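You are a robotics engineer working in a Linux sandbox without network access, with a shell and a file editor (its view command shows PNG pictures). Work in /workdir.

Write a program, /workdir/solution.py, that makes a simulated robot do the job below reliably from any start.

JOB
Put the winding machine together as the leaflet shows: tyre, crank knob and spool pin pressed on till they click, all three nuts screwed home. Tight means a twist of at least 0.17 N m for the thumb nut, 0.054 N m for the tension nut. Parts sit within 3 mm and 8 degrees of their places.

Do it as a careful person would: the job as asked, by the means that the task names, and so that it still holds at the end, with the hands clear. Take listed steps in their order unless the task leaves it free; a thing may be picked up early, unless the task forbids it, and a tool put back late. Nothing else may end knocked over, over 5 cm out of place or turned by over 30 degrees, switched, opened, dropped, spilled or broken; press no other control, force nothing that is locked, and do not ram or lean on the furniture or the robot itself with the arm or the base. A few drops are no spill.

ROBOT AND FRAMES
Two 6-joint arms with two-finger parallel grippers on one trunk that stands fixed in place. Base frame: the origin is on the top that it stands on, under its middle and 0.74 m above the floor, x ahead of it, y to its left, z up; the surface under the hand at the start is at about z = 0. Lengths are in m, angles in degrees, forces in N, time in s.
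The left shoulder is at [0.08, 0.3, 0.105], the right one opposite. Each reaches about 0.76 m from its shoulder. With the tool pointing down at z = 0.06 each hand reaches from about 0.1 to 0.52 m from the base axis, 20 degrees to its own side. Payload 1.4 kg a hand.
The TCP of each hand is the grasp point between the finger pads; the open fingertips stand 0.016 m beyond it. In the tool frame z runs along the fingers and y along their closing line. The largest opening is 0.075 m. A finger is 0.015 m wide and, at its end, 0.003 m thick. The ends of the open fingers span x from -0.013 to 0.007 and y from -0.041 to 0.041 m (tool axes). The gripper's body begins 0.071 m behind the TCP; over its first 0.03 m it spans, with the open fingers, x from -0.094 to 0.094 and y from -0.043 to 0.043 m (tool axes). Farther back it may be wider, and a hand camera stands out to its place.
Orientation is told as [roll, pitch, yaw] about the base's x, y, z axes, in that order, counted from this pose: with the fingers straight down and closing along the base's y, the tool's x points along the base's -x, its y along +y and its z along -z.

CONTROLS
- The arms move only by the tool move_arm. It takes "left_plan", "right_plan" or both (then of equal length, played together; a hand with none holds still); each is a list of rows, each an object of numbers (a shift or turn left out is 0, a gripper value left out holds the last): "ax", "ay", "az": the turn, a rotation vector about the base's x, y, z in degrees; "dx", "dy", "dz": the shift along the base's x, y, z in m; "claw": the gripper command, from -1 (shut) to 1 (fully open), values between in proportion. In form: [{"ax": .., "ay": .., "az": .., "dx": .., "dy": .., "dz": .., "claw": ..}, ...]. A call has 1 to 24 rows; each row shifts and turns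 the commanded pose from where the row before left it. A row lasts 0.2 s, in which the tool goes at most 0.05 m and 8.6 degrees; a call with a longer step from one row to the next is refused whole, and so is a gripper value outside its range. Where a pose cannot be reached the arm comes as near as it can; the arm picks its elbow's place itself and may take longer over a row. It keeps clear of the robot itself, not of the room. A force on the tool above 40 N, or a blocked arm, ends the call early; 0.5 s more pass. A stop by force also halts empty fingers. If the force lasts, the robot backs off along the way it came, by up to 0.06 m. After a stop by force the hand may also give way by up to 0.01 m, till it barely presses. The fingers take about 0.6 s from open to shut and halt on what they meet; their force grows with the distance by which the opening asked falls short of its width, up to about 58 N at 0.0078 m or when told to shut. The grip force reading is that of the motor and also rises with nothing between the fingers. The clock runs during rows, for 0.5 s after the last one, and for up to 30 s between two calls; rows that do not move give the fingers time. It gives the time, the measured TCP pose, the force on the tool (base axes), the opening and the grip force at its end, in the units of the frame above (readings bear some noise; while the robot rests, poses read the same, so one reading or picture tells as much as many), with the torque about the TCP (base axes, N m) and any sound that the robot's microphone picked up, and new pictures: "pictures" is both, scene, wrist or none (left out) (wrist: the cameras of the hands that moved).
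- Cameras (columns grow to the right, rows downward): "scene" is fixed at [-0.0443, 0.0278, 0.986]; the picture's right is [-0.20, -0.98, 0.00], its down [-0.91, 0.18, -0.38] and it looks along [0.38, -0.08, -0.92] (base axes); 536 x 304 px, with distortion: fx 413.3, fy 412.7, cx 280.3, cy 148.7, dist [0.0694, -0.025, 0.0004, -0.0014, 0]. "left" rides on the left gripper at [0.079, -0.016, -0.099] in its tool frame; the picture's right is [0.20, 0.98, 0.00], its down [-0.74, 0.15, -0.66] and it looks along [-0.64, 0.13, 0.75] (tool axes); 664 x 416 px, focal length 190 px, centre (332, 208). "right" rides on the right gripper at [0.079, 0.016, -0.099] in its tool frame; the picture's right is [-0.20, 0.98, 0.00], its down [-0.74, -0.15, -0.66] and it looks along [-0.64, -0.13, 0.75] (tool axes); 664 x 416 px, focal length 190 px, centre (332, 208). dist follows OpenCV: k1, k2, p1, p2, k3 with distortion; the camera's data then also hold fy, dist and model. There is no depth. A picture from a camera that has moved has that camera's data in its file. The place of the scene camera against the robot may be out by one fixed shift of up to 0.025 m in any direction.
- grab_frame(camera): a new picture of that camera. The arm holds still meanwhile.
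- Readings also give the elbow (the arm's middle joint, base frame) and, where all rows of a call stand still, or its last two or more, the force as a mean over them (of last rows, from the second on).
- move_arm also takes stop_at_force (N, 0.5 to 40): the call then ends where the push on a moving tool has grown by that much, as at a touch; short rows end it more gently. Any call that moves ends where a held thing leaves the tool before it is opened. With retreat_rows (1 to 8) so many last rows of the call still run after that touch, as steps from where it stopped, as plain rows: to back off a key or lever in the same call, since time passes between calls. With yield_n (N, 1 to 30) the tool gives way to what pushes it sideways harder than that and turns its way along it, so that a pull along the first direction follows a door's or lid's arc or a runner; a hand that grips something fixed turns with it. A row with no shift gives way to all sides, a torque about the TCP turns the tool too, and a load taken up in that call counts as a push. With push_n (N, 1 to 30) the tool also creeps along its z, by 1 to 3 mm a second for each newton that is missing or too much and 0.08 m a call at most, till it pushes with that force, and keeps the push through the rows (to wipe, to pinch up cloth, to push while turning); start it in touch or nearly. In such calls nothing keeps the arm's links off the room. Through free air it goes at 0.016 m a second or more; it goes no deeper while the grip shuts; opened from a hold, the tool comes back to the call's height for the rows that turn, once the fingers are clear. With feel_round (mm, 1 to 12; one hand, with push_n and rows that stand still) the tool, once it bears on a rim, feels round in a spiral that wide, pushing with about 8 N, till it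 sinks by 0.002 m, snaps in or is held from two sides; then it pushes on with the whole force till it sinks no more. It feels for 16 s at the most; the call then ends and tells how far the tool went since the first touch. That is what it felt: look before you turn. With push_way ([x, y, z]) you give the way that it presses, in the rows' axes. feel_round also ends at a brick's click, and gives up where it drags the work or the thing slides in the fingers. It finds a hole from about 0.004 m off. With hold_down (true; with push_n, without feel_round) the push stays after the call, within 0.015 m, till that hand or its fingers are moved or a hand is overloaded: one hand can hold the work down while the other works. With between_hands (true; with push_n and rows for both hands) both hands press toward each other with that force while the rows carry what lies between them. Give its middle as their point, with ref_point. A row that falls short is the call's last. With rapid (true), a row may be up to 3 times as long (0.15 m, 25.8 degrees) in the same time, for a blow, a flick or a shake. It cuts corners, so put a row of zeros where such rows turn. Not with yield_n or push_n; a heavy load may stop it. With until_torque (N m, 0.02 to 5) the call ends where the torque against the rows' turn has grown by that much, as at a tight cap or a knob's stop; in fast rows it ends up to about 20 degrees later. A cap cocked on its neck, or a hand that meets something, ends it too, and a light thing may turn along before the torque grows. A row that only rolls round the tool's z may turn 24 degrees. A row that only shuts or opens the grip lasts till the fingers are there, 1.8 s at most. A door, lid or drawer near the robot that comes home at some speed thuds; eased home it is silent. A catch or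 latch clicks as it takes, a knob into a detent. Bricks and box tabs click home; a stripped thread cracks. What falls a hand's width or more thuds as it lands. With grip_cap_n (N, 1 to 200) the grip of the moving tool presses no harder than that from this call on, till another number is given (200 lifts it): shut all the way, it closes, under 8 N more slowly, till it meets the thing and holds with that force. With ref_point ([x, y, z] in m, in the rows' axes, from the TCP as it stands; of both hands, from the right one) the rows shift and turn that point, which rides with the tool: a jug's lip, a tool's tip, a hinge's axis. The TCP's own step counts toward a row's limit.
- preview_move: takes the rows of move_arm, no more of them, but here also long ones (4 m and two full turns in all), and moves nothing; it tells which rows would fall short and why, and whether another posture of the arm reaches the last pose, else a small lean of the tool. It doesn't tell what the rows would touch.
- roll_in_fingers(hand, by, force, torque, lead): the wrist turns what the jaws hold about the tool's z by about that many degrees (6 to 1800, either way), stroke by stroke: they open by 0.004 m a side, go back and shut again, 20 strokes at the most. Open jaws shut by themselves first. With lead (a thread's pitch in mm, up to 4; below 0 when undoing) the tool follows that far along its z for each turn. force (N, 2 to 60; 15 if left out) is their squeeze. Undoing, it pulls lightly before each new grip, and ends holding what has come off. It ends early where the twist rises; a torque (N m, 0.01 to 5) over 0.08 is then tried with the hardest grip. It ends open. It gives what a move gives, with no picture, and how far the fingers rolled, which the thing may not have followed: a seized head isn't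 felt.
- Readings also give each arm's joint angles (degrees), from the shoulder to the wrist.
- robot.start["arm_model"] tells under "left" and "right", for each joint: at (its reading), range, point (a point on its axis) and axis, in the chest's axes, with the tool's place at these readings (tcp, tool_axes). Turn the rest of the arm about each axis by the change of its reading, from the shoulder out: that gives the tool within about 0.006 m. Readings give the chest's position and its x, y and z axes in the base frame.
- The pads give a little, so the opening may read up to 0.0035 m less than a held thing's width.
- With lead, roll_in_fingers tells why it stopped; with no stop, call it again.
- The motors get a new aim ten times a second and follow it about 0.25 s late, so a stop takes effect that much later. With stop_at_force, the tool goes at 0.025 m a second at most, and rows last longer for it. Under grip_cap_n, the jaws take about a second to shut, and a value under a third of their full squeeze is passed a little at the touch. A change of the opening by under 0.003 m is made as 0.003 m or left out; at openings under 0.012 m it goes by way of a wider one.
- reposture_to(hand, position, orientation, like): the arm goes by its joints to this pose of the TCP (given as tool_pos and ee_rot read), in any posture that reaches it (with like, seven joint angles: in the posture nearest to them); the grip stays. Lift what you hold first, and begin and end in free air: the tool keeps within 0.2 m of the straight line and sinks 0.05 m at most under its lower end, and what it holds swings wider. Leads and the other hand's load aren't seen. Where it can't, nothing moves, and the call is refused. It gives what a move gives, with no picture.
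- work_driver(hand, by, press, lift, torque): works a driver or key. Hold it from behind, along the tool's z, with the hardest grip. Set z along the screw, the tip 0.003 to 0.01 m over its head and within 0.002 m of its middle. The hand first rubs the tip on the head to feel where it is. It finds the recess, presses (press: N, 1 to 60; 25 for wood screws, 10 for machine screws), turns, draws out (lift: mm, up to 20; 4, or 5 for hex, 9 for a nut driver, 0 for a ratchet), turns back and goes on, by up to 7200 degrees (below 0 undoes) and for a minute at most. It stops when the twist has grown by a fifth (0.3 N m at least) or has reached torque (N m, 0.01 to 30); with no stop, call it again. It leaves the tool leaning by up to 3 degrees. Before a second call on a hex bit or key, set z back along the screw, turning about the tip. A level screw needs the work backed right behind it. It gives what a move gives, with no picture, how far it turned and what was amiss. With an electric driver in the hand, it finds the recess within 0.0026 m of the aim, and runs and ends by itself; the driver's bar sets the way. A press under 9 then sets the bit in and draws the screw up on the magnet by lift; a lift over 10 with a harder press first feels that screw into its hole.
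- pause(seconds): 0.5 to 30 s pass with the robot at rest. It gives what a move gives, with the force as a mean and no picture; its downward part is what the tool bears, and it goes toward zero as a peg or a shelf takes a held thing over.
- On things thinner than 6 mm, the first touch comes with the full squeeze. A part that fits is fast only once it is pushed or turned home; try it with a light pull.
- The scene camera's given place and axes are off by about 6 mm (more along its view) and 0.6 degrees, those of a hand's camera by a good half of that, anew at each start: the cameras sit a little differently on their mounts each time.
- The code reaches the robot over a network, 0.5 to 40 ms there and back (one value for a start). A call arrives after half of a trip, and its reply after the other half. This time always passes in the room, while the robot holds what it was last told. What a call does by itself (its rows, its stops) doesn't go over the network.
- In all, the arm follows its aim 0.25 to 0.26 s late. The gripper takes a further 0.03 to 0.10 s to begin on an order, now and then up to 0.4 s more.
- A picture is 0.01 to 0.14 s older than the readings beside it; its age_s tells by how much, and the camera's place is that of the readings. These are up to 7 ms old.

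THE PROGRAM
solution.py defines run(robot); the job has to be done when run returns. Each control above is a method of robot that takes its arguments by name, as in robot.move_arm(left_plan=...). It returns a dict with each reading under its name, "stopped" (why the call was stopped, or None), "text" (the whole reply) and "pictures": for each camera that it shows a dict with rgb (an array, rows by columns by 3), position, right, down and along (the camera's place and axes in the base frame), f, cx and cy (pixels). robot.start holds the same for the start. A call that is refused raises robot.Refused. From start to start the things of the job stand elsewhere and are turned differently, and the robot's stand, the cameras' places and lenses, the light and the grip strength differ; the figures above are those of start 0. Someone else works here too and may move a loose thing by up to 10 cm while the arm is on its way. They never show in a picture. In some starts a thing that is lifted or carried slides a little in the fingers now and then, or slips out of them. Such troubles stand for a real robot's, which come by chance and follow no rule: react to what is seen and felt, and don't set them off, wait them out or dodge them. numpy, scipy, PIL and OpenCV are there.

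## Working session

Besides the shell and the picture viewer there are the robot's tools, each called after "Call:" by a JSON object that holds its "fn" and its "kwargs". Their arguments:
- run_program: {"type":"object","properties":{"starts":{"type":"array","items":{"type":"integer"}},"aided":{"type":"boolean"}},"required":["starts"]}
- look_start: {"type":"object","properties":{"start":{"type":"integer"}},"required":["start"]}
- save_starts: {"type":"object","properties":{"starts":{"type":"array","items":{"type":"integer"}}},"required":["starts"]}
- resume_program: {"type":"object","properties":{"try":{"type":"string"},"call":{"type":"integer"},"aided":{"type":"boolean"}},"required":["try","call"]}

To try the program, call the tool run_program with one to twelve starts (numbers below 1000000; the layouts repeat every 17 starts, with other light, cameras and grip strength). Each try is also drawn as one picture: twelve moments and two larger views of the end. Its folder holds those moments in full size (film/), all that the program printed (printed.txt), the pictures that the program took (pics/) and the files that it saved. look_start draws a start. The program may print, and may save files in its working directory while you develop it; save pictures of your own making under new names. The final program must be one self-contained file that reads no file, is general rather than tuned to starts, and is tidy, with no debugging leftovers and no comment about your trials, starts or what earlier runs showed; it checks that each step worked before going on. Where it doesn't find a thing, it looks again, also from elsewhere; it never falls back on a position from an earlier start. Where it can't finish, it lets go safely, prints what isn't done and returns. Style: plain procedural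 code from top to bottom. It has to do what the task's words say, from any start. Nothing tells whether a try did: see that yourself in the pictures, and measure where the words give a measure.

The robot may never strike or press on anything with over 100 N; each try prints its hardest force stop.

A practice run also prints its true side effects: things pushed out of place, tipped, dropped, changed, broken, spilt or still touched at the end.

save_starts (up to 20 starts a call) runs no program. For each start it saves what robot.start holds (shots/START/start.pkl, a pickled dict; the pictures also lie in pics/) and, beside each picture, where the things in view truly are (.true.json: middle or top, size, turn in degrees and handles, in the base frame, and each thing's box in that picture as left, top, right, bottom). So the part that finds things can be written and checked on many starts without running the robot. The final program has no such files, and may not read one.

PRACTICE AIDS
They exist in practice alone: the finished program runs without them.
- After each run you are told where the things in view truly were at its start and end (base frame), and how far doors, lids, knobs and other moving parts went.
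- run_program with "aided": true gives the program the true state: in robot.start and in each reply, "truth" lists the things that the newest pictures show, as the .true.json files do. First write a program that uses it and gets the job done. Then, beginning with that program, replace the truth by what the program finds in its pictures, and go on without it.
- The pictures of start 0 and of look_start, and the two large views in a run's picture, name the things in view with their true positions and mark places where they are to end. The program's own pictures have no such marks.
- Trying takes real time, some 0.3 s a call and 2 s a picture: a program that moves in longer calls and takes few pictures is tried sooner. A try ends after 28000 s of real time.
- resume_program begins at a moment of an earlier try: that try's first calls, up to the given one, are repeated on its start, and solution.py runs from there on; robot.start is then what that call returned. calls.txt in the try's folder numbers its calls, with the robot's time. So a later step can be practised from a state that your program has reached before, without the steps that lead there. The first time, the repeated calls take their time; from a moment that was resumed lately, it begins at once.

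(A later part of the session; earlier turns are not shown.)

```bash
cd /workdir; cat src/p7*.py; cat dev/harness.py; cat tmp/u1.py; cat tmp/t2.py
```

```text
TILE = 60
KEYED = ('bar', 'crank')
REVERSIBLE = ('tyre', 'spacer', 'disc', 'bobbin', 'spool')
ON_STANDS = ('bar', 'disc')
USUAL_TILTS = {'tension nut': (35,), 'thumb nut': (35,), 'spacer': (30, 60, 90), 'knob': (70, 90), 'spool pin': (80, 100)}
FALLEN_TILTS = (25, 50, 75, 90, 105, 140, 180)
SURVEY_STATIONS = [(-80, 0.18, 0.13, 70), (-70, 0.18, 0.13, 0), (-35, 0.18, 0.13, 0), (0, 0.18, 0.13, 0), (10, 0.18, 0.13, -70), (35, 0.18, 0.13, 0),
                   (25, 0.28, 0.13, 0), (0, 0.28, 0.13, 0), (-25, 0.28, 0.13, 0), (-50, 0.28, 0.13, 0),
                   (-35, 0.36, 0.115, 0), (-15, 0.36, 0.115, 0), (0, 0.36, 0.115, 0), (15, 0.36, 0.115, 0)]


def middle_of(body):
    return (body['edges'][:, :3].min(0) + body['edges'][:, :3].max(0)) / 2


def filling(body):
    """Points spread through a body."""
    points = middle_of(body) + grid(*np.ptp(body['edges'][:, :3], axis=0) / 2 / MM, 2.3)
    return points[depth_in(body, points) > 0]


FILLINGS = {name: filling(body) for name, body in BODIES.items()}


def place_of(name, T):
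    return carry(T, middle_of(BODIES[name]))


def tilt_of(T):
    return np.degrees(np.arccos(np.clip(T[2, 2], -1, 1)))


def levelled(T):
    """T turned by the least angle that makes its axis upright."""
    return frame(T[:3, 3], turn(unit(cross(T[:3, 2], Z)), tilt_of(T)) @ T[:3, :3])


def ground_blend(shots, images, height):
    """One map of the ground from an image of each shot, the nearer shots counting more."""
    total, weights = 0, 1e-9
    for shot, image in zip(shots, images):
        values, seen = ground_map(shot, image, height)
        weight = cv2.erode(np.float32(seen), np.ones((3, 3))) * (0.25 / np.linalg.norm(GROUND - shot['pose'][:3, 3], axis=2)) ** 6
        total, weights = total + weight * values, weights + weight
    return total / weights, weights > 0.1


def nearest_shots(shots, place, count):
    """The shots that show a place best."""
    around = place * [1, 1, 0] + grid(15, 15, 0, 15) + 10 * MM * Z
    worth = [unscreened(shot, around).mean() ** 2 / np.linalg.norm(place - shot['pose'][:3, 3]) for shot in shots]
    return [shots[k] for k in np.argsort(worth)[::-1][:count] if worth[k] > max(1.5, 0.55 * max(worth))]


def find_tray(shots, side):
    """The grey tray on one side of the base, as (body, pose); None if there is none."""
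    images = (np.float32(shot['image']) for shot in shots)
    warmth, seen = ground_blend(shots, ((image[..., 0] - image[..., 2]) / (image.sum(2) + 30) for image in images), TRAY_FLOOR)
    near = seen & (GROUND[..., 0] > 0.1) & (GROUND[..., 0] < 0.5) & (side * (GROUND[..., 1] - cell['places'][-1][1, 3]) > 0.05)
    threshold = np.mean(np.percentile(warmth[near], [8, 70]))
    fits = []
    for body in TRAYS:
        rough, merit = spot_rectangle(near * np.where(warmth < threshold, 1, -0.5), body['edges'][:, :2].max(0) / MM - 5)
        views = [(shot, body, np.eye(4), shot['hand']) for shot in nearest_shots(shots, rough[:3, 3], 5)]
        if merit > 0.3 and views:
            pose, _, found = settle(views, rough, spread_of((5, 5, 1), (0.2, 0.2, 3)), (5, 3, 2, 1.5), wobble=spread_of(1, 0.2))
            fits.append((found, body, pose))
    if not fits:
        return None
    _, body, pose = max(fits, key=lambda fit: fit[0])
    return body, frame(pose[:3, 3] * [1, 1, 0], turn(Z, yaw_of(pose)))


def floor_at(places):
    """The height of whatever surface lies at each place."""
    height = np.zeros(len(places))
    for body, T in cell['trays']:
        height[(abs(carry(inv(T), places)[:, :2]) < body['edges'][:, :2].max(0) - 3 * MM).all(1)] = TRAY_FLOOR * MM
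    height[(abs(carry(inv(cell['places'][-1]), places)[:, :2]) < np.array(DECK_OUTLINE[2]) * MM).all(1)] = DECK * MM
    return height


def colour_match(shot, name, points):
    """How like a part's colour the shot is at each point (0 to 1): by brightness, red to green and green to blue."""
    if 'light' not in shot:
        shot['light'] = np.median(shot['image'][::6, ::6]) + 8
    colour = sample(shot['image'], pixels(shot, points)[None])[0] + 8.0
    traits = np.log(np.c_[colour.mean(1) / shot['light'], colour[:, :2] / colour[:, 1:]])
    usual, scatter = COLOURS[name]
    return np.exp(-0.5 * np.sum(((traits - usual) / scatter) ** 2, 1))


def likeness(shots, name, T, screens=()):
    """How well shots bear out a part at a pose, by its edges and its colour."""
    scores, counts, matches = 0, 30, []
    for shot in shots:
        score, count = agreement(shot, BODIES[name], T, shot['hand'] + list(screens), grid(1, 1, 0, 0.5))
        points = carry(T, FILLINGS[name][::1 + len(FILLINGS[name]) // 150])
        points = points[unscreened(shot, points)]
        scores, counts = scores + score.max(), counts + count
        matches += list(colour_match(shot, name, points)) if len(points) else []
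    return scores / counts * min(1, 2 * np.mean(matches or [0]))


def attitudes(name, tilts):
    """A part's poses at these tilts and all bearings, its middle over the origin and its lowest point level with it."""
    body = BODIES[name]
    points = body['edges'][:, :3] - middle_of(body)
    for tilt in tilts:
        lean = turn(X if name in KEYED else Y, tilt)
        leant = points @ lean.T
        swing = np.hypot(*leant[:, :2].T).max() * (1 if name in KEYED else np.sin(np.radians(tilt)))
        span = 180 if name == 'bar' or name in REVERSIBLE and tilt == 90 else 360
        for yaw in np.linspace(0, span, int(np.radians(span) * swing / (5 * MM)) + 1, endpoint=False):
            yield frame(-leant[:, 2].min() * Z, turn(Z, yaw) @ lean) @ frame(-middle_of(body))


def softened(shots):
    return [dict(shot, edges=cv2.GaussianBlur(shot['edges'], (0, 0), 0.9)) for shot in shots]


def tiles_round(shots, middle, reach):
    """Square patches of ground round a place, each with the shots that show it best."""
    soft = softened(shots)
    tiles = [(place, nearest_shots(soft, place, 2)) for place in middle * [1, 1, 0] + grid(*reach, 0, TILE)]
    return [tile for tile in tiles if tile[1]]


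def on_open_table(place):
    """Whether a place lies ahead of the arms' feet and short of the leaflet."""
    back = max((carry(T, body['edges'][:, :3])[:, 0].max() for body, T in cell['trays']), default=0.5)
    return 0.105 < place[0] < back + 0.06


def scan(tiles, name, tilts, reach=TILE / 2):
    """The poses on the tiles that suit a part's edges best, the likeliest first."""
    body, poses, results = BODIES[name], list(attitudes(name, tilts)), []
    for place, shots in tiles:
        shifts = grid(reach, reach, 0, 2)
        shifts[:, 2] = floor_at(place + shifts)
        shifts = np.vstack([shifts, shifts + 7 * MM * Z]) if name in ON_STANDS else shifts
        colour = np.mean([np.maximum(*[colour_match(shot, name, place + shifts + z * MM * Z) for z in (3, 9)]) for shot in shots], 0)
        if np.sum(colour > 0.3) < 6:
            continue
        merits = []
        for T in poses:
            scores = [agreement(shot, body, frame(place) @ T, shot['hand'], shifts, 90) for shot in shots]
            merits.append(sum(score for score, _ in scores) / (sum(count for _, count in scores) + 30))
        merits = np.array(merits) * np.minimum(1, 0.6 + colour)
        for _ in range(2):
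            k, i = np.unravel_index(merits.argmax(), merits.shape)
            results.append((merits[k, i], place + shifts[i], frame(place + shifts[i]) @ poses[k]))
            merits[:, np.linalg.norm(shifts - shifts[i], axis=1) < 14 * MM] = -1
    kept = []
    for result in sorted(results, key=lambda result: -result[0]):
        if on_open_table(result[1]) and all(np.linalg.norm(result[1] - other[1]) > 14 * MM for other in kept):
            kept.append(result)
    return [T for _, _, T in kept]


def examine(shots, name, rough):
    """Fits a part to the shots from a rough pose; gives how well they bear it out, and the pose."""
    body = BODIES[name]
    rims = [tray for tray in cell['trays'] if by_rim(tray, place_of(name, rough))]
    views = [(shot, body, np.eye(4), shot['hand'] + rims) for shot in shots]
    centre = frame(middle_of(body))
    centred = [(shot, body, inv(centre), screens) for shot, _, _, screens in views]
    starts = [rough]
    if name in KEYED or name in ('knob', 'spool pin') and tilt_of(rough) > 60:
        starts.append(nudged(rough, np.r_[0, 0, 0, 0, 0, np.pi], place_of(name, rough)))
    if name == 'wheel':
        starts = [rough @ frame(R=turn(Z, yaw)) for yaw in (0, 22, 45, 67)]
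    fits = []
    for T in starts:
        if name == 'bar':
            T = settle(views, T, spread_of(3, (0, 0, 3)), (2.5, 2, 1.5), wobble=spread_of(0.6, 0.2))[0]
            T = search(views, [T], grid(24, 0, 0, 0.8) @ T[:3, :3].T)[0]
        free = settle(centred, T @ centre, spread_of(3, 10), (2.5, 2, 1.5, 1, 1), wobble=spread_of(0.6, 0.2))[0]
        fits.append((1 if rims or tilt_of(free) > 65 else 0.75, free @ inv(centre)))
        if tilt_of(free) < 20 or tilt_of(T) < 1:
            level = T if tilt_of(T) < 1 else levelled(free) @ inv(centre)
            fits.append((1.1, settle(views, level, spread_of(2, (0, 0, 8)), (2, 1.5, 1, 1), wobble=spread_of(0.6, 0.2))[0]))
    return max(((favour * likeness(shots, name, T, rims), T) for favour, T in fits), key=lambda fit: fit[0])


def by_rim(tray, place):
    return abs((abs(carry(inv(tray[1]), place)[:2]) - tray[0]['edges'][:, :2].max(0)).max()) < 25 * MM


def sightings_of(shots, tiles, name, tilts, most):
    """The places on the tiles where a part may lie, level or at these tilts; the likeliest first."""
    options = []
    for rough in scan(tiles, name, (0,))[:most] + (scan(tiles, name, tilts)[:most] if tilts else []):
        merit, T = examine(nearest_shots(shots, place_of(name, rough), 3), name, rough)
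        options.append(dict(name=name, pose=T, merit=merit, place=place_of(name, T)))
    return sorted(options, key=lambda option: -option['merit'])


def identify(shots, tiles, names):
    """Tells which of the named parts lie where on the tiles: a list of things, each with its name and pose."""
    options = [option for name in dict.fromkeys(names)
               for option in sightings_of(shots, tiles, name, USUAL_TILTS.get(name), 2 if name in ('bar', 'wheel') else 5)
               if floor_at(option['place'][None])[0] < DECK * MM]
    spots = []
    for option in sorted(options, key=lambda option: -option['merit']):
        option['spot'] = next((k for k, spot in enumerate(spots) if np.linalg.norm((spot - option['place'])[:2]) < 12 * MM), len(spots))
        spots += [option['place']] * (option['spot'] == len(spots))
    merits, best = np.zeros((len(names), len(spots))), {}
    for option in sorted(options, key=lambda option: option['merit']):
        merits[np.array(names) == option['name'], option['spot']] = option['merit']
        best[option['name'], option['spot']] = option
    cell['options'] = options  #D
    return [best[names[row], spot] for row, spot in zip(*linear_sum_assignment(-merits)) if merits[row, spot] > 0.15]


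def survey(arm):
    """Shots of all the ground in front of an arm."""
    shots = []
    for bearing, radius, height, aside in SURVEY_STATIONS:
        travel(arm, pointing(polar(arm, bearing, radius, height), arm['side'] * (bearing + aside)), width=0)
        shots.append(look(arm))
    return shots
import os; os.environ['OMP_NUM_THREADS']=os.environ['OPENBLAS_NUM_THREADS']='1'
import builtins,pickle,time,numpy as np,cv2,traceback,sys
cv2.setNumThreads(1)
np.set_printoptions(precision=1,suppress=True,linewidth=200)
H=dict(n=0,calls=0,truth={},time=0)
def log(*a):
    with open('log.txt','a') as f: builtins.print(*a,file=f)
def note_truth(r):
    T={}
    for t in r.get('truth') or []: T.setdefault(t['name'],[]).append(t)
    for k,v in T.items():
        old=[o for o in H['truth'].get(k,[]) if len(v)==1 and k in('spacer','thumb nut','tension disc') and np.linalg.norm(np.subtract(o['centre'],v[0]['centre']))>0.012]
        H['truth'][k]=v+old[:1]
    if T: H['last']=T
class Proxy:
    def __init__(s,robot): s.r=robot; s.Refused=robot.Refused; s.start=robot.start; note_truth(s.start)
    def __getattr__(s,name):
        f=getattr(s.r,name)
        def call(**kw):
            r=f(**kw)
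            if name=='preview_move': return r
            H['calls']+=1; note_truth(r)
            if name=='grab_frame': return r
            if 'time' not in r: log('  #%d'%H['calls'],name,r['text'][:300]); return r
            H['time']=r['time']
            hs=[h for h in('left','right') if h+'_plan' in kw or kw.get('hand')==h] or ['left','right']
            opt={k:v for k,v in kw.items() if not k.endswith('_plan') and k!='hand'}
            ex=[l for l in r['text'].split('\n') if l and not l.startswith(('time','left_','right_','chest','left joints','right joints','pictures','truth','truly'))]
            for h in hs:
                rows=kw.get(h+'_plan',[]); d=np.array([[w.get(k,0) for k in('dx','dy','dz')] for w in rows]).reshape(-1,3).sum(0)*1e3
                cl=[(w['claw']+1)*37.5 for w in rows if 'claw' in w]
                log('  #%d t%.1f %s %s n%d d%s%s %s-> p%s F%s T%s w%.1f g%.0f'%(H['calls'],r['time'],h[0],name if name!='move_arm' else '',len(rows),d,' c%.0f'%cl[-1] if cl else '',opt or '',np.array(r[h+'_tool_pos'])*1e3,np.array(r[h+'_force']).round().astype(int),r[h+'_ft_torque'],r[h+'_width']*1e3,r[h+'_gripper_force']),r['stopped'] or '',' | '.join(ex)[:500])
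            return r
        return call
def hook(core):
    "save every shot's picture and pose"
    core.print=log; orig=core.shot_from
    def shot_from(arm,picture):
        sh=orig(arm,picture); sh['n']=H['n']; os.makedirs('sh',exist_ok=True)
        cv2.imwrite('sh/%03d.png'%H['n'],picture['rgb'][...,::-1])
        pickle.dump(dict(hand=arm['hand'],q=sh['q'],tool=sh['tool'],pose=sh['pose'],width=arm['width'],truth=H.get('last'),base=list(core.cell.get('places',[])),call=H['calls'],time=H['time']),open('sh/%03d.pkl'%H['n'],'wb'))
        log('  shot %d %s'%(H['n'],arm['hand'][0])); H['n']+=1
        return sh
    core.shot_from=shot_from
def load_shot(core,d,n):
    m=pickle.load(open('%s/sh/%03d.pkl'%(d,n),'rb')); rgb=cv2.imread('%s/sh/%03d.png'%(d,n))[...,::-1].copy()
    return dict(core.develop(dict(rgb=rgb,f=190.5,cx=332,cy=208)),**{**m,'hand':core.finger_frames(m['tool'],m['width'])+[(core.PALM,m['tool'])]},side=m['hand'],n=n)
def which(start):
    for s in range(17):
        d=pickle.load(open('/workdir/shots/%d/start.pkl'%s,'rb'))
        if np.allclose(d['left_tool_pos']+d['right_tool_pos'],list(start['left_tool_pos'])+list(start['right_tool_pos']),atol=4e-4): return s
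def preload(core,robot,s):
    "offline calibration of a start; gives truth->own frame"
    arms,places,Tb=pickle.load(open('/workdir/tmp/cal%d.pkl'%s,'rb'))
    core.cell.update(robot=robot,arms=arms,places=places); core.take_readings(robot.start)
    for a in arms.values(): a['sightings']=a['sightings'][::2]
    H['M']=places[0]@core.inv(Tb); H['core']=core
def true(name,k=0):
    t=H['truth'][name][k]; return H['core'].carry(H['M'],np.array(t['centre']))
def rel(name):
    "truth of things in the base's frame"
    c=H['core']; b=H['truth']['winding machine base'][0]; Tb=c.frame(np.r_[b['centre'][:2],0],c.turn(c.Z,b['yaw']))
    return [(c.carry(c.inv(Tb),np.array(t['centre']))*1e3,'yaw',(t['yaw']-b['yaw']+180)%360-180,'tilt',t['tilt'],t['foot_top_z']) for t in H['last'].get(name,[])]
def preload2(core,robot,s):
    "start-up calibration saved by runs 013-015"
    import glob
    arms,places,truth=pickle.load(open(sorted(glob.glob('/workdir/runs/01[345]_start%d'%s))[-1]+'/cell.pkl','rb'))
    core.cell.update(robot=robot,arms=arms,places=places); core.take_readings(robot.start)
    for a in arms.values(): a['aim']=a['reading']
    b=truth['winding machine base'][0]; H['truth']={**truth,**H['truth']}
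    H['M']=places[0]@core.inv(core.frame(np.r_[b['centre'][:2],0],core.turn(core.Z,b['yaw']))); H['core']=core
def watchdog(seconds):
    import signal,threading
    def die():
        log('WATCHDOG'); 
        for f in sys._current_frames().values(): log(''.join(traceback.format_stack(f)[-6:]))
        os._exit(3)
    t=threading.Timer(seconds,die); t.daemon=True; t.start()
TN={'spindle':'winder spindle','tyre':'rubber tyre','wheel':'drive wheel','bar':'bearing bar','disc':'tension disc','crank':'crank arm','knob':'crank knob','bobbin':'steel bobbin','spool':'winder spool'}
def check(name,onbase=False):
    c=H.get('core'); L=(H.get('last') or {}).get(TN.get(name,name),[]); b=H['truth'].get('winding machine base')
    if not L or not b or c is None or not c.cell['places']: return 'true?'
    Tb=c.frame(np.r_[b[0]['centre'][:2],0],c.turn(c.Z,b[0]['yaw']))
    if onbase: return 'true '+' '.join('%s y%d t%d z%s'%((c.carry(c.inv(Tb),np.array(t['centre']))*1e3)[:2].round(),(t['yaw']-b[0]['yaw']+180)%360-180,t['tilt'],[round(z*1e3) for z in t['foot_top_z']]) for t in L)
    if 'M' not in H: H['M']=c.cell['places'][-1]@c.inv(Tb)
    return 'true '+' '.join('%s t%d'%((c.carry(H['M'],np.array(t['centre']))*1e3).round(),t['tilt']) for t in L)
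def attach(core,seconds):
    watchdog(seconds); hook(core); core.check=check; H['core']=core; core.over_tighten=lambda *a: None; t0=time.time()
    import resource
    core.clock=lambda: 'sim %.0f real %.0f cpu %.0f rss %.0f'%(H['time'],time.time()-t0,time.process_time(),resource.getrusage(0).ru_maxrss/1e3)
def prestock(core,robot,s):
    "calibration and survey results saved earlier"
    preload2(core,robot,s); c=core; res=pickle.load(open('/workdir/tmp/scan%d.pkl'%s,'rb')); c.cell.update(trays=[res[h][0] for h in res],stands=[],things=[])
    for h,(tr,th) in res.items():
        A=c.cell['arms'][h]; A['load']=None; names=list(c.PARTS[h])
        for t in th: c.cell['things'].append(c.new_thing(t['name'],A,t['pose'])); names.remove(t['name'])
        c.cell['things']+=[c.new_thing(n,A,None) for n in names]
def save(core,name='cell'):
    pickle.dump({k:v for k,v in core.cell.items() if k not in('robot','reply','options')},open(name+'.pkl','wb'))
import sys; sys.path.insert(0,'/workdir/dev')
from harness import *
import core; from core import *
core.check=check
class Fake:
    def preview_move(s,**k): return {}
for s in map(int,sys.argv[1:]):
    f=Fake(); f.start=pickle.load(open('/workdir/shots/%d/start.pkl'%s,'rb')); H['truth']={}; prestock(core,f,s); t0=time.time(); g=plan_base(); print(s,'%.1fs'%(time.time()-t0),end=' '); move_base(g)
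    for name,post,h,e,d in STEPS:
      for t in cell['things']:
        if t['name']==name and t['pose'] is not None and 'd' not in t:
            t['d']=1; t0=time.time(); A=t['arm']; w=plan_grasp(A,t,cell['places'][-1]@frame(np.r_[post,h]*MM))
            if w is None: print(name,'NONE t%.0f r%.2f'%(tilt_of(t['pose']),radius_from(A,t['pose'][:3,3])),end=' | '); break
            if not w['direct'] or w['room']<3:
                print(name,'t%.0f l%d room%.1f'%(tilt_of(t['pose']),w['lean'],w['room']),end=' ')
                if not w['direct']:
                    t['held']=inv(w['tool'])@w['pose']; t['pose']=None; A['width']=0.016; r=plan_rest(A,t); print('->',None if r is None else round(tilt_of(r[0])),end=' ')
                print('%.1fs'%(time.time()-t0),end=' | ')
            t['pose']=None; break
    print(flush=True)
import sys; sys.path.insert(0,'/workdir/dev')
from data import *
N={'left':['spindle','tyre','disc','disc','tension nut','knob','spool pin','bobbin','spool'],'right':['wheel','spacer','spacer','bar','thumb nut','thumb nut','crank']}
for s in map(int,sys.argv[1:]):
  res={}
  for hand in('left','right'):
    shots,T,M=load(s,hand); t0=time.time(); side=shots[0]['arm']['side']
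    tr=find_tray(shots,side); cell['trays']=[tr]
    tiles=tiles_round(shots,np.r_[0.3,tr[1][1,3],0],(240,180)); out=[]
    th=identify(shots,tiles,N[hand]); res[hand]=(tr,th)
    for t in th:
        k=t['name']; L=T.get(k,[]); d=[np.linalg.norm((t['place']-x['own'])[:2])*1e3 for x in L]
        rival=max([o['merit'] for o in cell['options'] if o['name']==k and all(u['spot']!=o['spot'] for u in th if u['name']==k)]+[0])
        s_='%s %.0f/%.0f'%(k[:4]+k[-1],t['merit']*100,rival*100)
        if L:
            x=L[int(np.argmin(d))]
            if min(d)>7: s_+=' OFF%.0f'%min(d)
            if abs(x['tilt']-tilt_of(t['pose']))>6: s_+=' T%.0f~%.0f'%(tilt_of(t['pose']),x['tilt'])
        else: s_+=' ?%.0f'%tilt_of(t['pose'])
        out.append(s_)
    print(s,hand[0],'%.0fs'%(time.time()-t0),'MISSING' if len(th)<len(N[hand]) else '',' | '.join(out),flush=True)
  pickle.dump(res,open('/workdir/tmp/scan%d.pkl'%s,'wb'))
```

```bash
cd /workdir; cat src/p3*.py; cat src/p2*.py; cat tmp/t2a.txt; (nohup python tmp/t2.py 9 10 11 12 13 14 15 16 > tmp/t2b.txt 2>&1 &)
```

```text
def pixels(shot, points):
    local = (points - shot['pose'][:3, 3]) @ shot['pose'][:3, :3]
    return local[..., :2] / np.maximum(local[..., 2:], 1e-4) * shot['f'] + shot['centre']


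def sample(image, uv, how=cv2.INTER_LINEAR):
    return cv2.remap(image, uv.astype(np.float32), None, how)


def in_picture(shot, uv, margin=3):
    height, width = shot['image'].shape[:2]
    return (uv[..., 0] > margin) & (uv[..., 1] > margin) & (uv[..., 0] < width - margin) & (uv[..., 1] < height - margin)


def visible_edges(shot, body, T, screens=()):
    """The body's edges in a shot: world points, pixels, normals in the picture, outline flags."""
    eye = shot['pose'][:3, 3]
    points, ways, outline = contour(body, carry(inv(T), eye))
    points, ways = carry(T, points), ways @ T[:3, :3].T
    uv = pixels(shot, points)
    keep = in_picture(shot, uv)
    for screen, where in screens:
        back = inv(where)
        keep[keep] = ~hidden(screen, carry(back, points[keep]), carry(back, eye), -0.6 * MM)
    tangent = unit(pixels(shot, points + 0.1 * MM * ways) - uv)
    return points[keep], uv[keep], np.c_[tangent[:, 1], -tangent[:, 0]][keep], outline[keep]


def edge_offsets(shot, uv, normal, reach):
    """How far along each normal the likeliest edge lies, and how clear it is (0 to 1)."""
    s = np.arange(-round(4 * reach) - 2, round(4 * reach) + 3) / 2
    spots = uv[:, None] + s[:, None] * normal[:, None]
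    gx, gy = (np.float32(sample(shot[key], spots, cv2.INTER_CUBIC)) / 64 for key in ('gx', 'gy'))
    nx, ny = normal.T.astype(np.float32)[:, :, None, None]
    across, along = ((gx * nx + gy * ny) ** 2).sum(2), ((gx * ny - gy * nx) ** 2).sum(2)
    clear = np.maximum(across - along, 0) / (across + along + shot['noise'])
    left, middle, right = (np.sqrt(across[:, k:k + len(s) - 2]) for k in range(3))
    peak = (middle >= left) & (middle >= right)
    merit = peak * clear[:, 1:-1] * np.sqrt(middle) * np.exp(-0.5 * (s[1:-1] / reach) ** 2)
    rows, best = np.arange(len(uv)), merit.argmax(1)
    left, middle, right = left[rows, best], middle[rows, best], right[rows, best]
    offset = s[best + 1] + np.clip(0.25 * (right - left) / np.maximum(2 * middle - left - right, 1e-6), -0.25, 0.25)
    return offset, (merit[rows, best] > 0) * clear[rows, best + 1]


def pixel_gradient(shot, points, normal):
    """Pixels along the normal per metre that a point moves."""
    R = shot['pose'][:3, :3]
    local = (points - shot['pose'][:3, 3]) @ R
    return np.c_[normal, -np.sum(normal * local[:, :2], 1) / local[:, 2]] * shot['f'] / local[:, 2:] @ R.T


def develop(picture):
    """A picture with its colour gradients, and per pixel the direction (as a double angle) of a sharp edge there."""
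    smooth = cv2.GaussianBlur(np.float32(picture['rgb']), (0, 0), 0.5)
    gx, gy = (cv2.Scharr(smooth, cv2.CV_32F, *order, scale=1 / 32) for order in ((1, 0), (0, 1)))
    xx, yy, xy = (np.einsum('ijk,ijk->ij', a, b) for a, b in ((gx, gx), (gy, gy), (gx, gy)))
    noise = 8 * float(np.percentile((xx + yy)[::4, ::4], 35)) + 4
    slope = np.sqrt(xx + yy)
    ridge = np.clip(3 * (slope - 0.85 * cv2.GaussianBlur(slope, (0, 0), 1.5)) / (slope + noise ** 0.5), 0, 1)
    edges = np.dstack([xx - yy, 2 * xy]) * (ridge / (xx + yy + noise / 4))[..., None]
    return dict(image=np.array(picture['rgb'], np.uint8), gx=np.int16(64 * gx), gy=np.int16(64 * gy), noise=noise, edges=edges,
                f=picture['f'], centre=np.array([picture['cx'], picture['cy']]) - 0.5)


def agreement(shot, body, T, screens, shifts, most=1000):
    """For each shift of a body, how much of its edges lies along the picture's; and how much there is to see."""
    points, _, normal, outline = visible_edges(shot, body, T, screens)
    if len(points) < 4:
        return np.zeros(len(shifts)), 0
    every = 1 + len(points) // most
    points, normal, worth = points[::every], normal[::every], np.where(outline, 1, 0.6)[::every] * every
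    wanted = np.c_[normal[:, 0] ** 2 - normal[:, 1] ** 2, 2 * normal[:, 0] * normal[:, 1]] * worth[:, None]
    R, eye = shot['pose'][:3, :3], shot['pose'][:3, 3]
    lens = np.array([[shot['f'], 0, 0], [0, shot['f'], 0], [*shot['centre'], 1]])
    u, v, depth = (np.add.outer(a, b) for a, b in zip(np.float32(shifts @ R @ lens).T, np.float32((points - eye) @ R @ lens).T))
    field = cv2.remap(shot['edges'], u / depth, v / depth, cv2.INTER_LINEAR)
    return field.reshape(len(shifts), -1) @ np.float32(wanted.ravel()), worth.sum()


def grid(x, y, z=0, step=0.6):
    """Shifts up to so many millimetres either way."""
    ticks = [np.arange(-round(reach / step), round(reach / step) + 1) * step * MM for reach in (x, y, z)]
    return np.stack(np.meshgrid(*ticks), -1).reshape(-1, 3)


def search(views, poses, shifts):
    """Of the poses, each with any of the shifts, the one whose edges agree best with the views; and how well."""
    best = -1, poses[0]
    for T in poses:
        scores = [agreement(shot, body, T @ on, screens, shifts) for shot, body, on, screens in views]
        merit = sum(score for score, _ in scores) / (sum(count for _, count in scores) + 8)
        if merit.max() > best[0]:
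            best = merit.max(), frame(shifts[merit.argmax()]) @ T
    return best[1], best[0]


def edge_terms(shot, body, T, reach, screens):
    """Normal equations for the twist of a body that lays its edges on the picture's, and the share that lie on them."""
    points, uv, normal, outline = visible_edges(shot, body, T, screens)
    if len(points) < 4:
        return np.zeros((6, 6)), np.zeros(6), np.zeros(2)
    offset, clear = edge_offsets(shot, uv, normal, reach)
    gradient = pixel_gradient(shot, points, normal)
    rates = np.c_[gradient, cross(points - T[:3, 3], gradient)]
    scatter = max(0.45, reach / 2)
    worth = np.where(outline, 1, 0.4)
    weight = worth * clear / (scatter + offset ** 2 / scatter) ** 2
    return rates.T @ (rates * weight[:, None]), rates.T @ (weight * offset), np.array([worth @ (clear / (1 + offset ** 2)), worth.sum()])


def settle(views, T, spread, reaches=(3, 2, 1.5, 1, 1), guess=None, wobble=None):
    """Fits a pose to the edges in views (shot, body, pose of the body on T, screens); spread is its prior covariance.

    Gives the pose, the information that the edges hold on it, and the share of them that were found."""
    pose = T if guess is None else guess
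    for reach in reaches:
        info, pull, found = np.zeros((6, 6)), np.zeros(6), np.zeros(2)
        for shot, body, on, screens in views:
            H, b, share = edge_terms(shot, body, pose @ on, reach, screens)
            lever = screws(np.tile(pose[:3, 3], (3, 1)), np.eye(3), (pose @ on)[:3, 3])
            lever = np.c_[np.eye(6)[:, :3], lever]
            H, b = lever.T @ H @ lever, lever.T @ b
            soften = np.eye(6) if wobble is None else np.linalg.inv(np.eye(6) + H @ wobble)
            info, pull, found = info + soften @ H, pull + soften @ b, found + share
        moved = twist_between(T, pose)
        pose = nudged(T, spread @ np.linalg.solve(np.eye(6) + info @ spread, pull + info @ moved))
    return pose, info, found[0] / (found[1] + 3)


def screws(points, axes, about):
    """As columns, the twists about a point that unit turns round the given axes cause."""
    return np.r_[cross(axes, about - points).T, axes.T]


def spread_of(shift, tilt):
    """A pose covariance from deviations along (mm) and about (degrees) the three axes."""
    return np.diag(np.r_[np.broadcast_to(shift, 3) * MM, np.radians(np.broadcast_to(tilt, 3))] ** 2)


def greenness(image):
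    red, green = np.float32(image[..., 0]), np.float32(image[..., 1])
    return (green - red) / (green + red + 20)


def green_only(shot):
    """The shot with nothing in it but the base's green."""
    mask = np.clip((cv2.GaussianBlur(greenness(shot['image']), (0, 0), 1) - 0.04) * 12, 0, 1) * 200
    return dict(shot, **develop(dict(rgb=np.dstack([mask, mask]), f=shot['f'], cx=shot['centre'][0] + 0.5, cy=shot['centre'][1] + 0.5)))
POSTS = dict(first=(-71.9, -22), second=(82, -22), spindle=(-25.5, -22), wheel=(26.1, -22), tension=(-44.9, 38), stub=(55, 42))
DECK = 13
DECK_OUTLINE = box(-101.2, 101.2, -65.4, 65.4)


def post(name, radius, top):
    return lathe([(0, DECK), (radius, DECK), (radius, top - 1.5), (radius - 1, top), (0, top)], POSTS[name])


BASE = shape(loft((2.3, box(-101.3, 101.3, -65.5, 65.5)), (DECK, DECK_OUTLINE), step=3),
             post('first', 2.9, 53), post('second', 2.9, 53), post('spindle', 2.8, 29.2), post('wheel', 2.8, 29.2), post('stub', 2.8, 21.2),
             lathe([(0, DECK), (7.8, DECK), (7.8, 20.9), (3.4, 20.9), (3.4, 33.3), (2.4, 34.3), (2.4, 43.4), (1.4, 44.6), (0, 44.6)],
                   POSTS['tension']))
DECK_TOP = shape(loft((DECK - 0.1, DECK_OUTLINE), (DECK, DECK_OUTLINE), step=4))
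FINGER_SECTIONS = [(-62, -62, 8.2, 3.5, 25), (-46, -45.2, 7.6, 2.3, 19.1), (-13.2, -29, 6.2, 0.3, 6.8),
                   (2.5, -18.2, 5.6, 0.15, 4.4), (16, -6.3, 5.1, 0, 2.3)]
FINGERS = {side: shape(loft(*[(z, [(far, side * 0.57), (near, side * (0.57 + bevel)), (near, side * (0.57 + thick)),
                                   (far, side * (0.57 + thick))][::side])
                              for z, far, near, bevel, thick in FINGER_SECTIONS], step=2)) for side in (1, -1)}
PALM = shape(loft((-200, box(-62, 20, -68, 68)), (-60, box(-62, 20, -68, 68)), step=200))


def turned(*profile):
    return shape(lathe(profile))


def bore(radius, depth, at):
    """The upper rim of a round hole."""
    rim = lathe([(radius, depth), (radius, 0), (radius + 1, 0), (radius + 1, depth)], at)
    return dict(edges=rim['edges'][:1], walls=[], rings=[], hulls=[])


def square_bore(half, depth):
    """The upper rim of a square hole."""
    rims = np.array(loft((depth - 1, box(-half, half, -half, half)), (depth, box(-half, half, -half, half)))['edges'])
    rim = rims[rims[:, 2] > (depth - 0.1) * MM]
    rim[:, 6:9] *= -1
    return dict(edges=[rim], walls=[], rings=[], hulls=[])


def nut(radius, collar, hole):
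    return turned((hole, 0), (collar, 0), (collar, 4.6), (radius, 4.6), (radius, 13.9), (hole, 13.9))


CRANK_HALF = [(-9.8, -5.3), (-8.5, -8.3), (-5.5, -9.6), (31.3, -7.2), (34.4, -5.9), (35.7, -2.9)]
CRANK_OUTLINE = CRANK_HALF + [(x, -y) for x, y in CRANK_HALF[::-1]]
CRANK_THROW = 27.9
BAR_HOLES = dict(first=(-76.9, 3.2), spindle=(-30.6, 6.35), wheel=(21, 9.35), second=(76.9, 3.2))
BODIES = {
    'spindle': turned((0, 0.2), (10.9, 0.2), (10.9, 1.7), (7.95, 1.7), (7.95, 12.5), (5.95, 14.9), (5.95, 31.6), (2.55, 31.6),
                      (2.55, 44.8), (1.55, 46), (0, 46)),
    'tyre': turned((8.05, 1.2), (12.85, 1.2), (12.85, 8.6), (8.05, 8.6)),
    'wheel': shape(lathe([(0, 0.3), (37.7, 0.3), (37.7, 11.4), (31.8, 11.4), (31.8, 5.3), (11.7, 5.3), (8.85, 8.7), (8.85, 35.6), (0, 35.6)]),
                   loft((35.6, box(-4.5, 4.5, -4.5, 4.5)), (44.5, box(-4.5, 4.5, -4.5, 4.5)), (46, box(-3.5, 3.5, -3.5, 3.5)))),
    'spacer': turned((3.2, 0.5), (7.65, 0.5), (7.65, 19.5), (3.2, 19.5)),
    'bar': shape(loft((0.25, box(-90.9, 90.9, -15, 15)), (7.8, box(-90.9, 90.9, -15, 15)), step=2.5),
                 *[bore(radius, 7.8, (x, 0)) for x, radius in BAR_HOLES.values()]),
    'thumb nut': nut(11.9, 8.4, 2.9),
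    'disc': turned((4.5, 0), (10.7, 0), (13, 3), (10.7, 6), (4.5, 6), (3.6, 5), (3.6, 1)),
    'tension nut': nut(10.6, 7.3, 2.5),
    'crank': shape(loft((0.2, CRANK_OUTLINE), (8.9, CRANK_OUTLINE)), square_bore(4.55, 8.9),
                   lathe([(0, 8.9), (3, 8.9), (3, 17.8), (2, 19), (0, 19)], (CRANK_THROW, 0))),
    'knob': turned((3.9, 0.4), (6.5, 0.4), (6.8, 5.6), (8.35, 14), (8.2, 23), (5.7, 27.4), (0, 27.4), (0, 10), (3.9, 10)),
    'spool pin': turned((3.6, 0.2), (9.9, 0.2), (9.9, 11.7), (2.95, 11.7), (2.95, 54), (1.45, 57), (0, 57), (0, 9), (3.6, 9)),
    'bobbin': turned((3.1, 0.3), (10, 0.3), (10, 1), (4.35, 1), (4.35, 11), (10, 11), (10, 11.7), (3.1, 11.7)),
    'spool': turned((4, 0.7), (13.9, 0.7), (13.9, 3.2), (13.1, 3.2), (13.1, 39.9), (13.9, 39.9), (13.9, 42.4), (4, 42.4)),
}
TRAY_FLOOR, TRAY_RIM = 6, 13
TRAYS = [shape(loft((0, box(-120, 120, -half, half)), (TRAY_FLOOR, box(-120, 120, -half, half)), step=400),
               *[loft((0, side), (TRAY_RIM, side), step=4)
                 for side in (box(-120, -115, -half, half), box(115, 120, -half, half),
                              box(-120, 120, -half, 5 - half), box(-120, 120, half - 5, half))]) for half in (100, 115)]
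DARK, METAL = ((-0.9, 0.06, 0.06), (0.35, 0.13, 0.14)), ((0, 0.05, 0.06), (1.2, 0.12, 0.14))
WHITE = (0.28, 0.04, 0.08), (0.3, 0.1, 0.11)
COLOURS = {'spindle': METAL, 'tyre': DARK, 'wheel': ((-0.5, 0.85, 0.06), (0.5, 0.3, 0.2)), 'spacer': DARK, 'bar': WHITE,
           'thumb nut': ((-0.15, 0.22, 0.95), (0.7, 0.18, 0.4)), 'disc': METAL, 'tension nut': DARK, 'crank': DARK,
           'knob': ((0.12, 0.19, 0.31), (0.35, 0.12, 0.12)), 'spool pin': WHITE, 'bobbin': METAL,
           'spool': ((0, 0.45, 0.25), (0.7, 0.4, 0.3))}
0 l 11s  spine 46/19 | tyree 81/27 | discc 51/47 | discc 50/47 | tenst 75/41 | knobb 43/17 T81~89 | spoon 70/31 ?98 | bobbn 69/36 | spool 67/26
0 r 13s  wheel 65/9 | spacr 76/39 | spacr 66/39 | barr 79/0 | thumt 69/27 | thumt 56/27 | crank 66/14
1 l 14s MISSING tyree 76/29 | discc 55/45 | discc 53/45 | tenst 71/32 | knobb 37/24 T71~89 | spoon 73/35 ?107 | bobbn 56/59 | spool 68/17
1 r 12s  wheel 66/10 | spacr 83/43 | spacr 79/43 | barr 85/0 | thumt 73/13 | thumt 47/13 | crank 72/19
2 l 13s  spine 48/20 | tyree 74/33 | discc 56/45 | discc 53/45 | tenst 79/38 | knobb 40/24 | spoon 67/29 | bobbn 62/65 | spool 75/21
```

```bash
cd /workdir; cat src/p1*.py; cat dev/build.py; cat dev/data.py
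```

```text
import re
from itertools import product

import cv2
import numpy as np
from scipy.optimize import linear_sum_assignment
from scipy.spatial import ConvexHull
from scipy.spatial.transform import Rotation

MM = 1e-3
X, Y, Z = np.eye(3)


def unit(v):
    return v / np.maximum(np.linalg.norm(v, axis=-1, keepdims=True), 1e-12)


def turn(axis, degrees):
    return cv2.Rodrigues(np.radians(degrees) * np.asarray(axis, float))[0]


def rotvec(R):
    return Rotation.from_matrix(R).as_rotvec()


def frame(place=(0, 0, 0), R=None):
    T = np.eye(4)
    T[:3, 3] = place
    if R is not None:
        T[:3, :3] = R
    return T


def inv(T):
    return frame(-T[:3, :3].T @ T[:3, 3], T[:3, :3].T)


def carry(T, points):
    return np.asarray(points) @ T[:3, :3].T + T[:3, 3]


def nudged(T, twist, about=None):
    """T shifted by twist[:3] and turned by twist[3:] about a point (its own origin if none is given)."""
    about = T[:3, 3] if about is None else about
    R = cv2.Rodrigues(np.asarray(twist[3:], float))[0]
    return frame(about + twist[:3] + R @ (T[:3, 3] - about), R @ T[:3, :3])


def twist_between(A, B, about=None):
    """The twist that takes A to B."""
    about = A[:3, 3] if about is None else about
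    D = B @ inv(A)
    return np.r_[carry(D, about) - about, rotvec(D[:3, :3])]


def cross(a, b):
    return a[..., [1, 2, 0]] * b[..., [2, 0, 1]] - a[..., [2, 0, 1]] * b[..., [1, 2, 0]]


def lathe(profile, at=(0, 0), step=1.5):
    """A turned solid; the profile (radius, height in mm) runs from its foot outward and up."""
    rz = np.array(profile, float) * MM
    centre = np.r_[np.array(at) * MM, 0]
    along = np.roll(rz, -1, 0) - rz
    normal = unit(np.c_[along[:, 1], -along[:, 0]])
    edges, walls, rings = [], [], []
    for k, (r, z) in enumerate(rz):
        if r > 0:
            angle = np.linspace(0, 2 * np.pi, int(np.clip(2 * np.pi * r / (step * MM), 12, 90)), endpoint=False)
            out = np.c_[np.cos(angle), np.sin(angle), 0 * angle]
            before, after = normal[k - 1], normal[k]
            convex = np.full(len(out), before[0] * after[1] - before[1] * after[0] > 0)
            edges.append(np.c_[centre + r * out + z * Z, cross(Z, out), before[0] * out + before[1] * Z,
                               after[0] * out + after[1] * Z, convex])
        count = int(along[k, 1] / (step * MM) + 0.2)
        if r > 0 and count > 0:
            walls += [np.r_[centre[:2], rz[k] + along[k] * (i + 0.5) / count, normal[k]] for i in range(count)]
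    levels = np.unique(rz[:, 1])
    for low, high in zip(levels, levels[1:]):
        ends = sorted(sorted(a[0] + d[0] * (z - a[1]) / d[1] for z in (low, high))
                      for a, d in zip(rz, along) if min(a[1], a[1] + d[1]) < (low + high) / 2 < max(a[1], a[1] + d[1]))
        rings += [np.r_[centre[:2], inner[1], outer[0], low, high] for inner, outer in zip(ends[::2], ends[1::2])]
    return dict(edges=edges, walls=walls, rings=rings, hulls=[])


def loft(*sections, step=1.5):
    """A solid through convex sections (height, anticlockwise corners; in mm), from the lowest up."""
    rims = np.array([[(x, y, z) for x, y in corners] for z, corners in sections], float) * MM
    around = np.roll(rims, -1, 1) - rims
    sides = unit(cross(around[:-1] + around[1:], np.diff(rims, axis=0)))
    faces = np.concatenate([0 * sides[:1] - Z, sides, 0 * sides[:1] + Z])
    edges = []
    for level, k in np.ndindex(rims.shape[:2]):
        lines = [(around[level, k], faces[level, k], faces[level + 1, k])]
        if level < len(sides):
            lines.append((rims[level + 1, k] - rims[level, k], sides[level, k - 1], sides[level, k]))
        for run, one, other in lines:
            count = round(np.linalg.norm(run) / (step * MM))
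            edges += [np.r_[rims[level, k] + run * (i + 0.5) / count, unit(run), one, other, 1] for i in range(count)]
    hulls = [np.unique(ConvexHull(np.vstack(pair)).equations.round(7), axis=0) for pair in zip(rims, rims[1:])]
    return dict(edges=edges, walls=[], rings=[], hulls=hulls)


def box(x0, x1, y0, y1):
    return [(x0, y0), (x1, y0), (x1, y1), (x0, y1)]


def shape(*solids):
    whole = {key: [row for solid in solids for row in solid[key]] for key in ('edges', 'walls', 'rings', 'hulls')}
    for key, width in (('edges', 13), ('walls', 6), ('rings', 6)):
        whole[key] = np.vstack(whole[key] + [np.zeros((0, width))])
    return whole


def depth_in(body, points):
    """How far inside the body each point lies; below zero, about how far outside."""
    x, y, inner, outer, low, high = body['rings'].T
    radius, z = np.hypot(points[:, :1] - x, points[:, 1:2] - y), points[:, 2:]
    depths = [np.minimum(np.minimum(np.where(inner > 0, radius - inner, 1), outer - radius), np.minimum(z - low, high - z))]
    depths += [-(points @ hull[:, :3].T + hull[:, 3]).max(1, keepdims=True) for hull in body['hulls']]
    return np.hstack(depths).max(1)


def hidden(body, points, eye, slack=0.3 * MM):
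    """Which points the body hides from the eye (all in the body's frame)."""
    ray = eye - points
    result = np.zeros(len(points), bool)
    if len(body['rings']):
        x, y, inner, outer, low, high = body['rings'].T
        dx, dy, dz = ray[:, :1], ray[:, 1:2], np.where(abs(ray[:, 2:]) < 1e-9, 1e-9, ray[:, 2:])
        px, py, pz = points[:, :1] - x, points[:, 1:2] - y, points[:, 2:]
        a, b = (low - pz) / dz, (high - pz) / dz
        enter, leave = np.maximum(np.minimum(a, b), 0.004), np.minimum(np.maximum(a, b), 1)
        nearest = np.clip(-(px * dx + py * dy) / (dx * dx + dy * dy + 1e-12), enter, leave)
        least, first, last = (np.hypot(px + t * dx, py + t * dy) for t in (nearest, enter, leave))
        result |= ((enter < leave) & (least < outer - slack) & (np.maximum(first, last) > inner + slack)).any(1)
    for hull in body['hulls']:
        rate = ray @ hull[:, :3].T
        t = -(points @ hull[:, :3].T + hull[:, 3] + slack) / np.where(abs(rate) < 1e-12, 1e-12, rate)
        result |= np.where(rate < 0, t, 0).max(1) < np.where(rate >= 0, t, 1).min(1)
    return result


def contour(body, eye):
    """The body's edges that the eye sees: points, directions, and whether they lie on an outline."""
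    edges = body['edges']
    to_eye = eye - edges[:, :3]
    front_a, front_b = (np.sum(to_eye * edges[:, k:k + 3], 1) > 0 for k in (6, 9))
    outline = (front_a != front_b) & (edges[:, 12] > 0)
    keep = outline | (front_a & front_b & (np.sum(edges[:, 6:9] * edges[:, 9:12], 1) < 0.75))
    points, ways, outlines = [edges[keep, :3]], [edges[keep, 3:6]], [outline[keep]]
    x, y, r, z, nr, nz = body['walls'].T
    cosine = (r - nz * (eye[2] - z) / nr) / (np.hypot(eye[0] - x, eye[1] - y) + 1e-9)
    for side in (-1, 1):
        angle = np.arctan2(eye[1] - y, eye[0] - x) + side * np.arccos(np.clip(cosine, -1, 1))
        seen = abs(cosine) < 1
        points.append(np.c_[x + r * np.cos(angle), y + r * np.sin(angle), z][seen])
        ways.append(np.c_[-nz * np.cos(angle), -nz * np.sin(angle), nr][seen])
        outlines.append(seen[seen])
    points, ways, outlines = np.vstack(points), np.vstack(ways), np.concatenate(outlines)
    free = ~hidden(body, points, eye)
    return points[free], ways[free], outlines[free]
import glob
def text(): return '\n\n'.join(open(f).read() for f in sorted(glob.glob('/workdir/src/p*.py')))
if __name__=='__main__': open('/workdir/dev/core.py','w').write(text())
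from harness import *
import core,glob,re
from core import *
TN={'spindle':'winder spindle','tyre':'rubber tyre','wheel':'drive wheel','bar':'bearing bar','disc':'tension disc','crank':'crank arm','knob':'crank knob','bobbin':'steel bobbin','spool':'winder spool'}
NT={v:k for k,v in TN.items()}
def folder(s): return sorted(glob.glob('/workdir/runs/01[345]_start%d'%s))[-1]
def load(s,hand=None,d=None):
    d=d or folder(s); arms,places,truth=pickle.load(open(d+'/cell.pkl','rb')); cell.update(arms=arms,places=places); shots=[]; T={}
    for n,h in re.findall(r'SURVEY (\d+) (\w+)',open(d+'/log.txt').read()):
        m=pickle.load(open('%s/sh/%03d.pkl'%(d,int(n)),'rb'))
        for k,v in m['truth'].items():
            for t in v:
                L=T.setdefault(NT.get(k,k),[])
                L[:]=[o for o in L if np.linalg.norm(np.subtract(o['centre'],t['centre']))>0.012]+[t]
        if hand in(None,h):
            sh=load_shot(core,d,int(n)); sh['arm']=A=arms[h]; t=true_chain(A,sh['q'])[0]; sh.update(tool=t,pose=t@camera_on_tool(A),hand=finger_frames(t,sh['width'])+[(PALM,t)]); shots.append(sh)
    b=T['winding machine base'][0]; M=places[0]@inv(frame(np.r_[b['centre'][:2],0],turn(Z,b['yaw'])))
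    for L in T.values():
        for t in L: t['own']=carry(M,np.array(t['centre']))
    return shots,T,M
```

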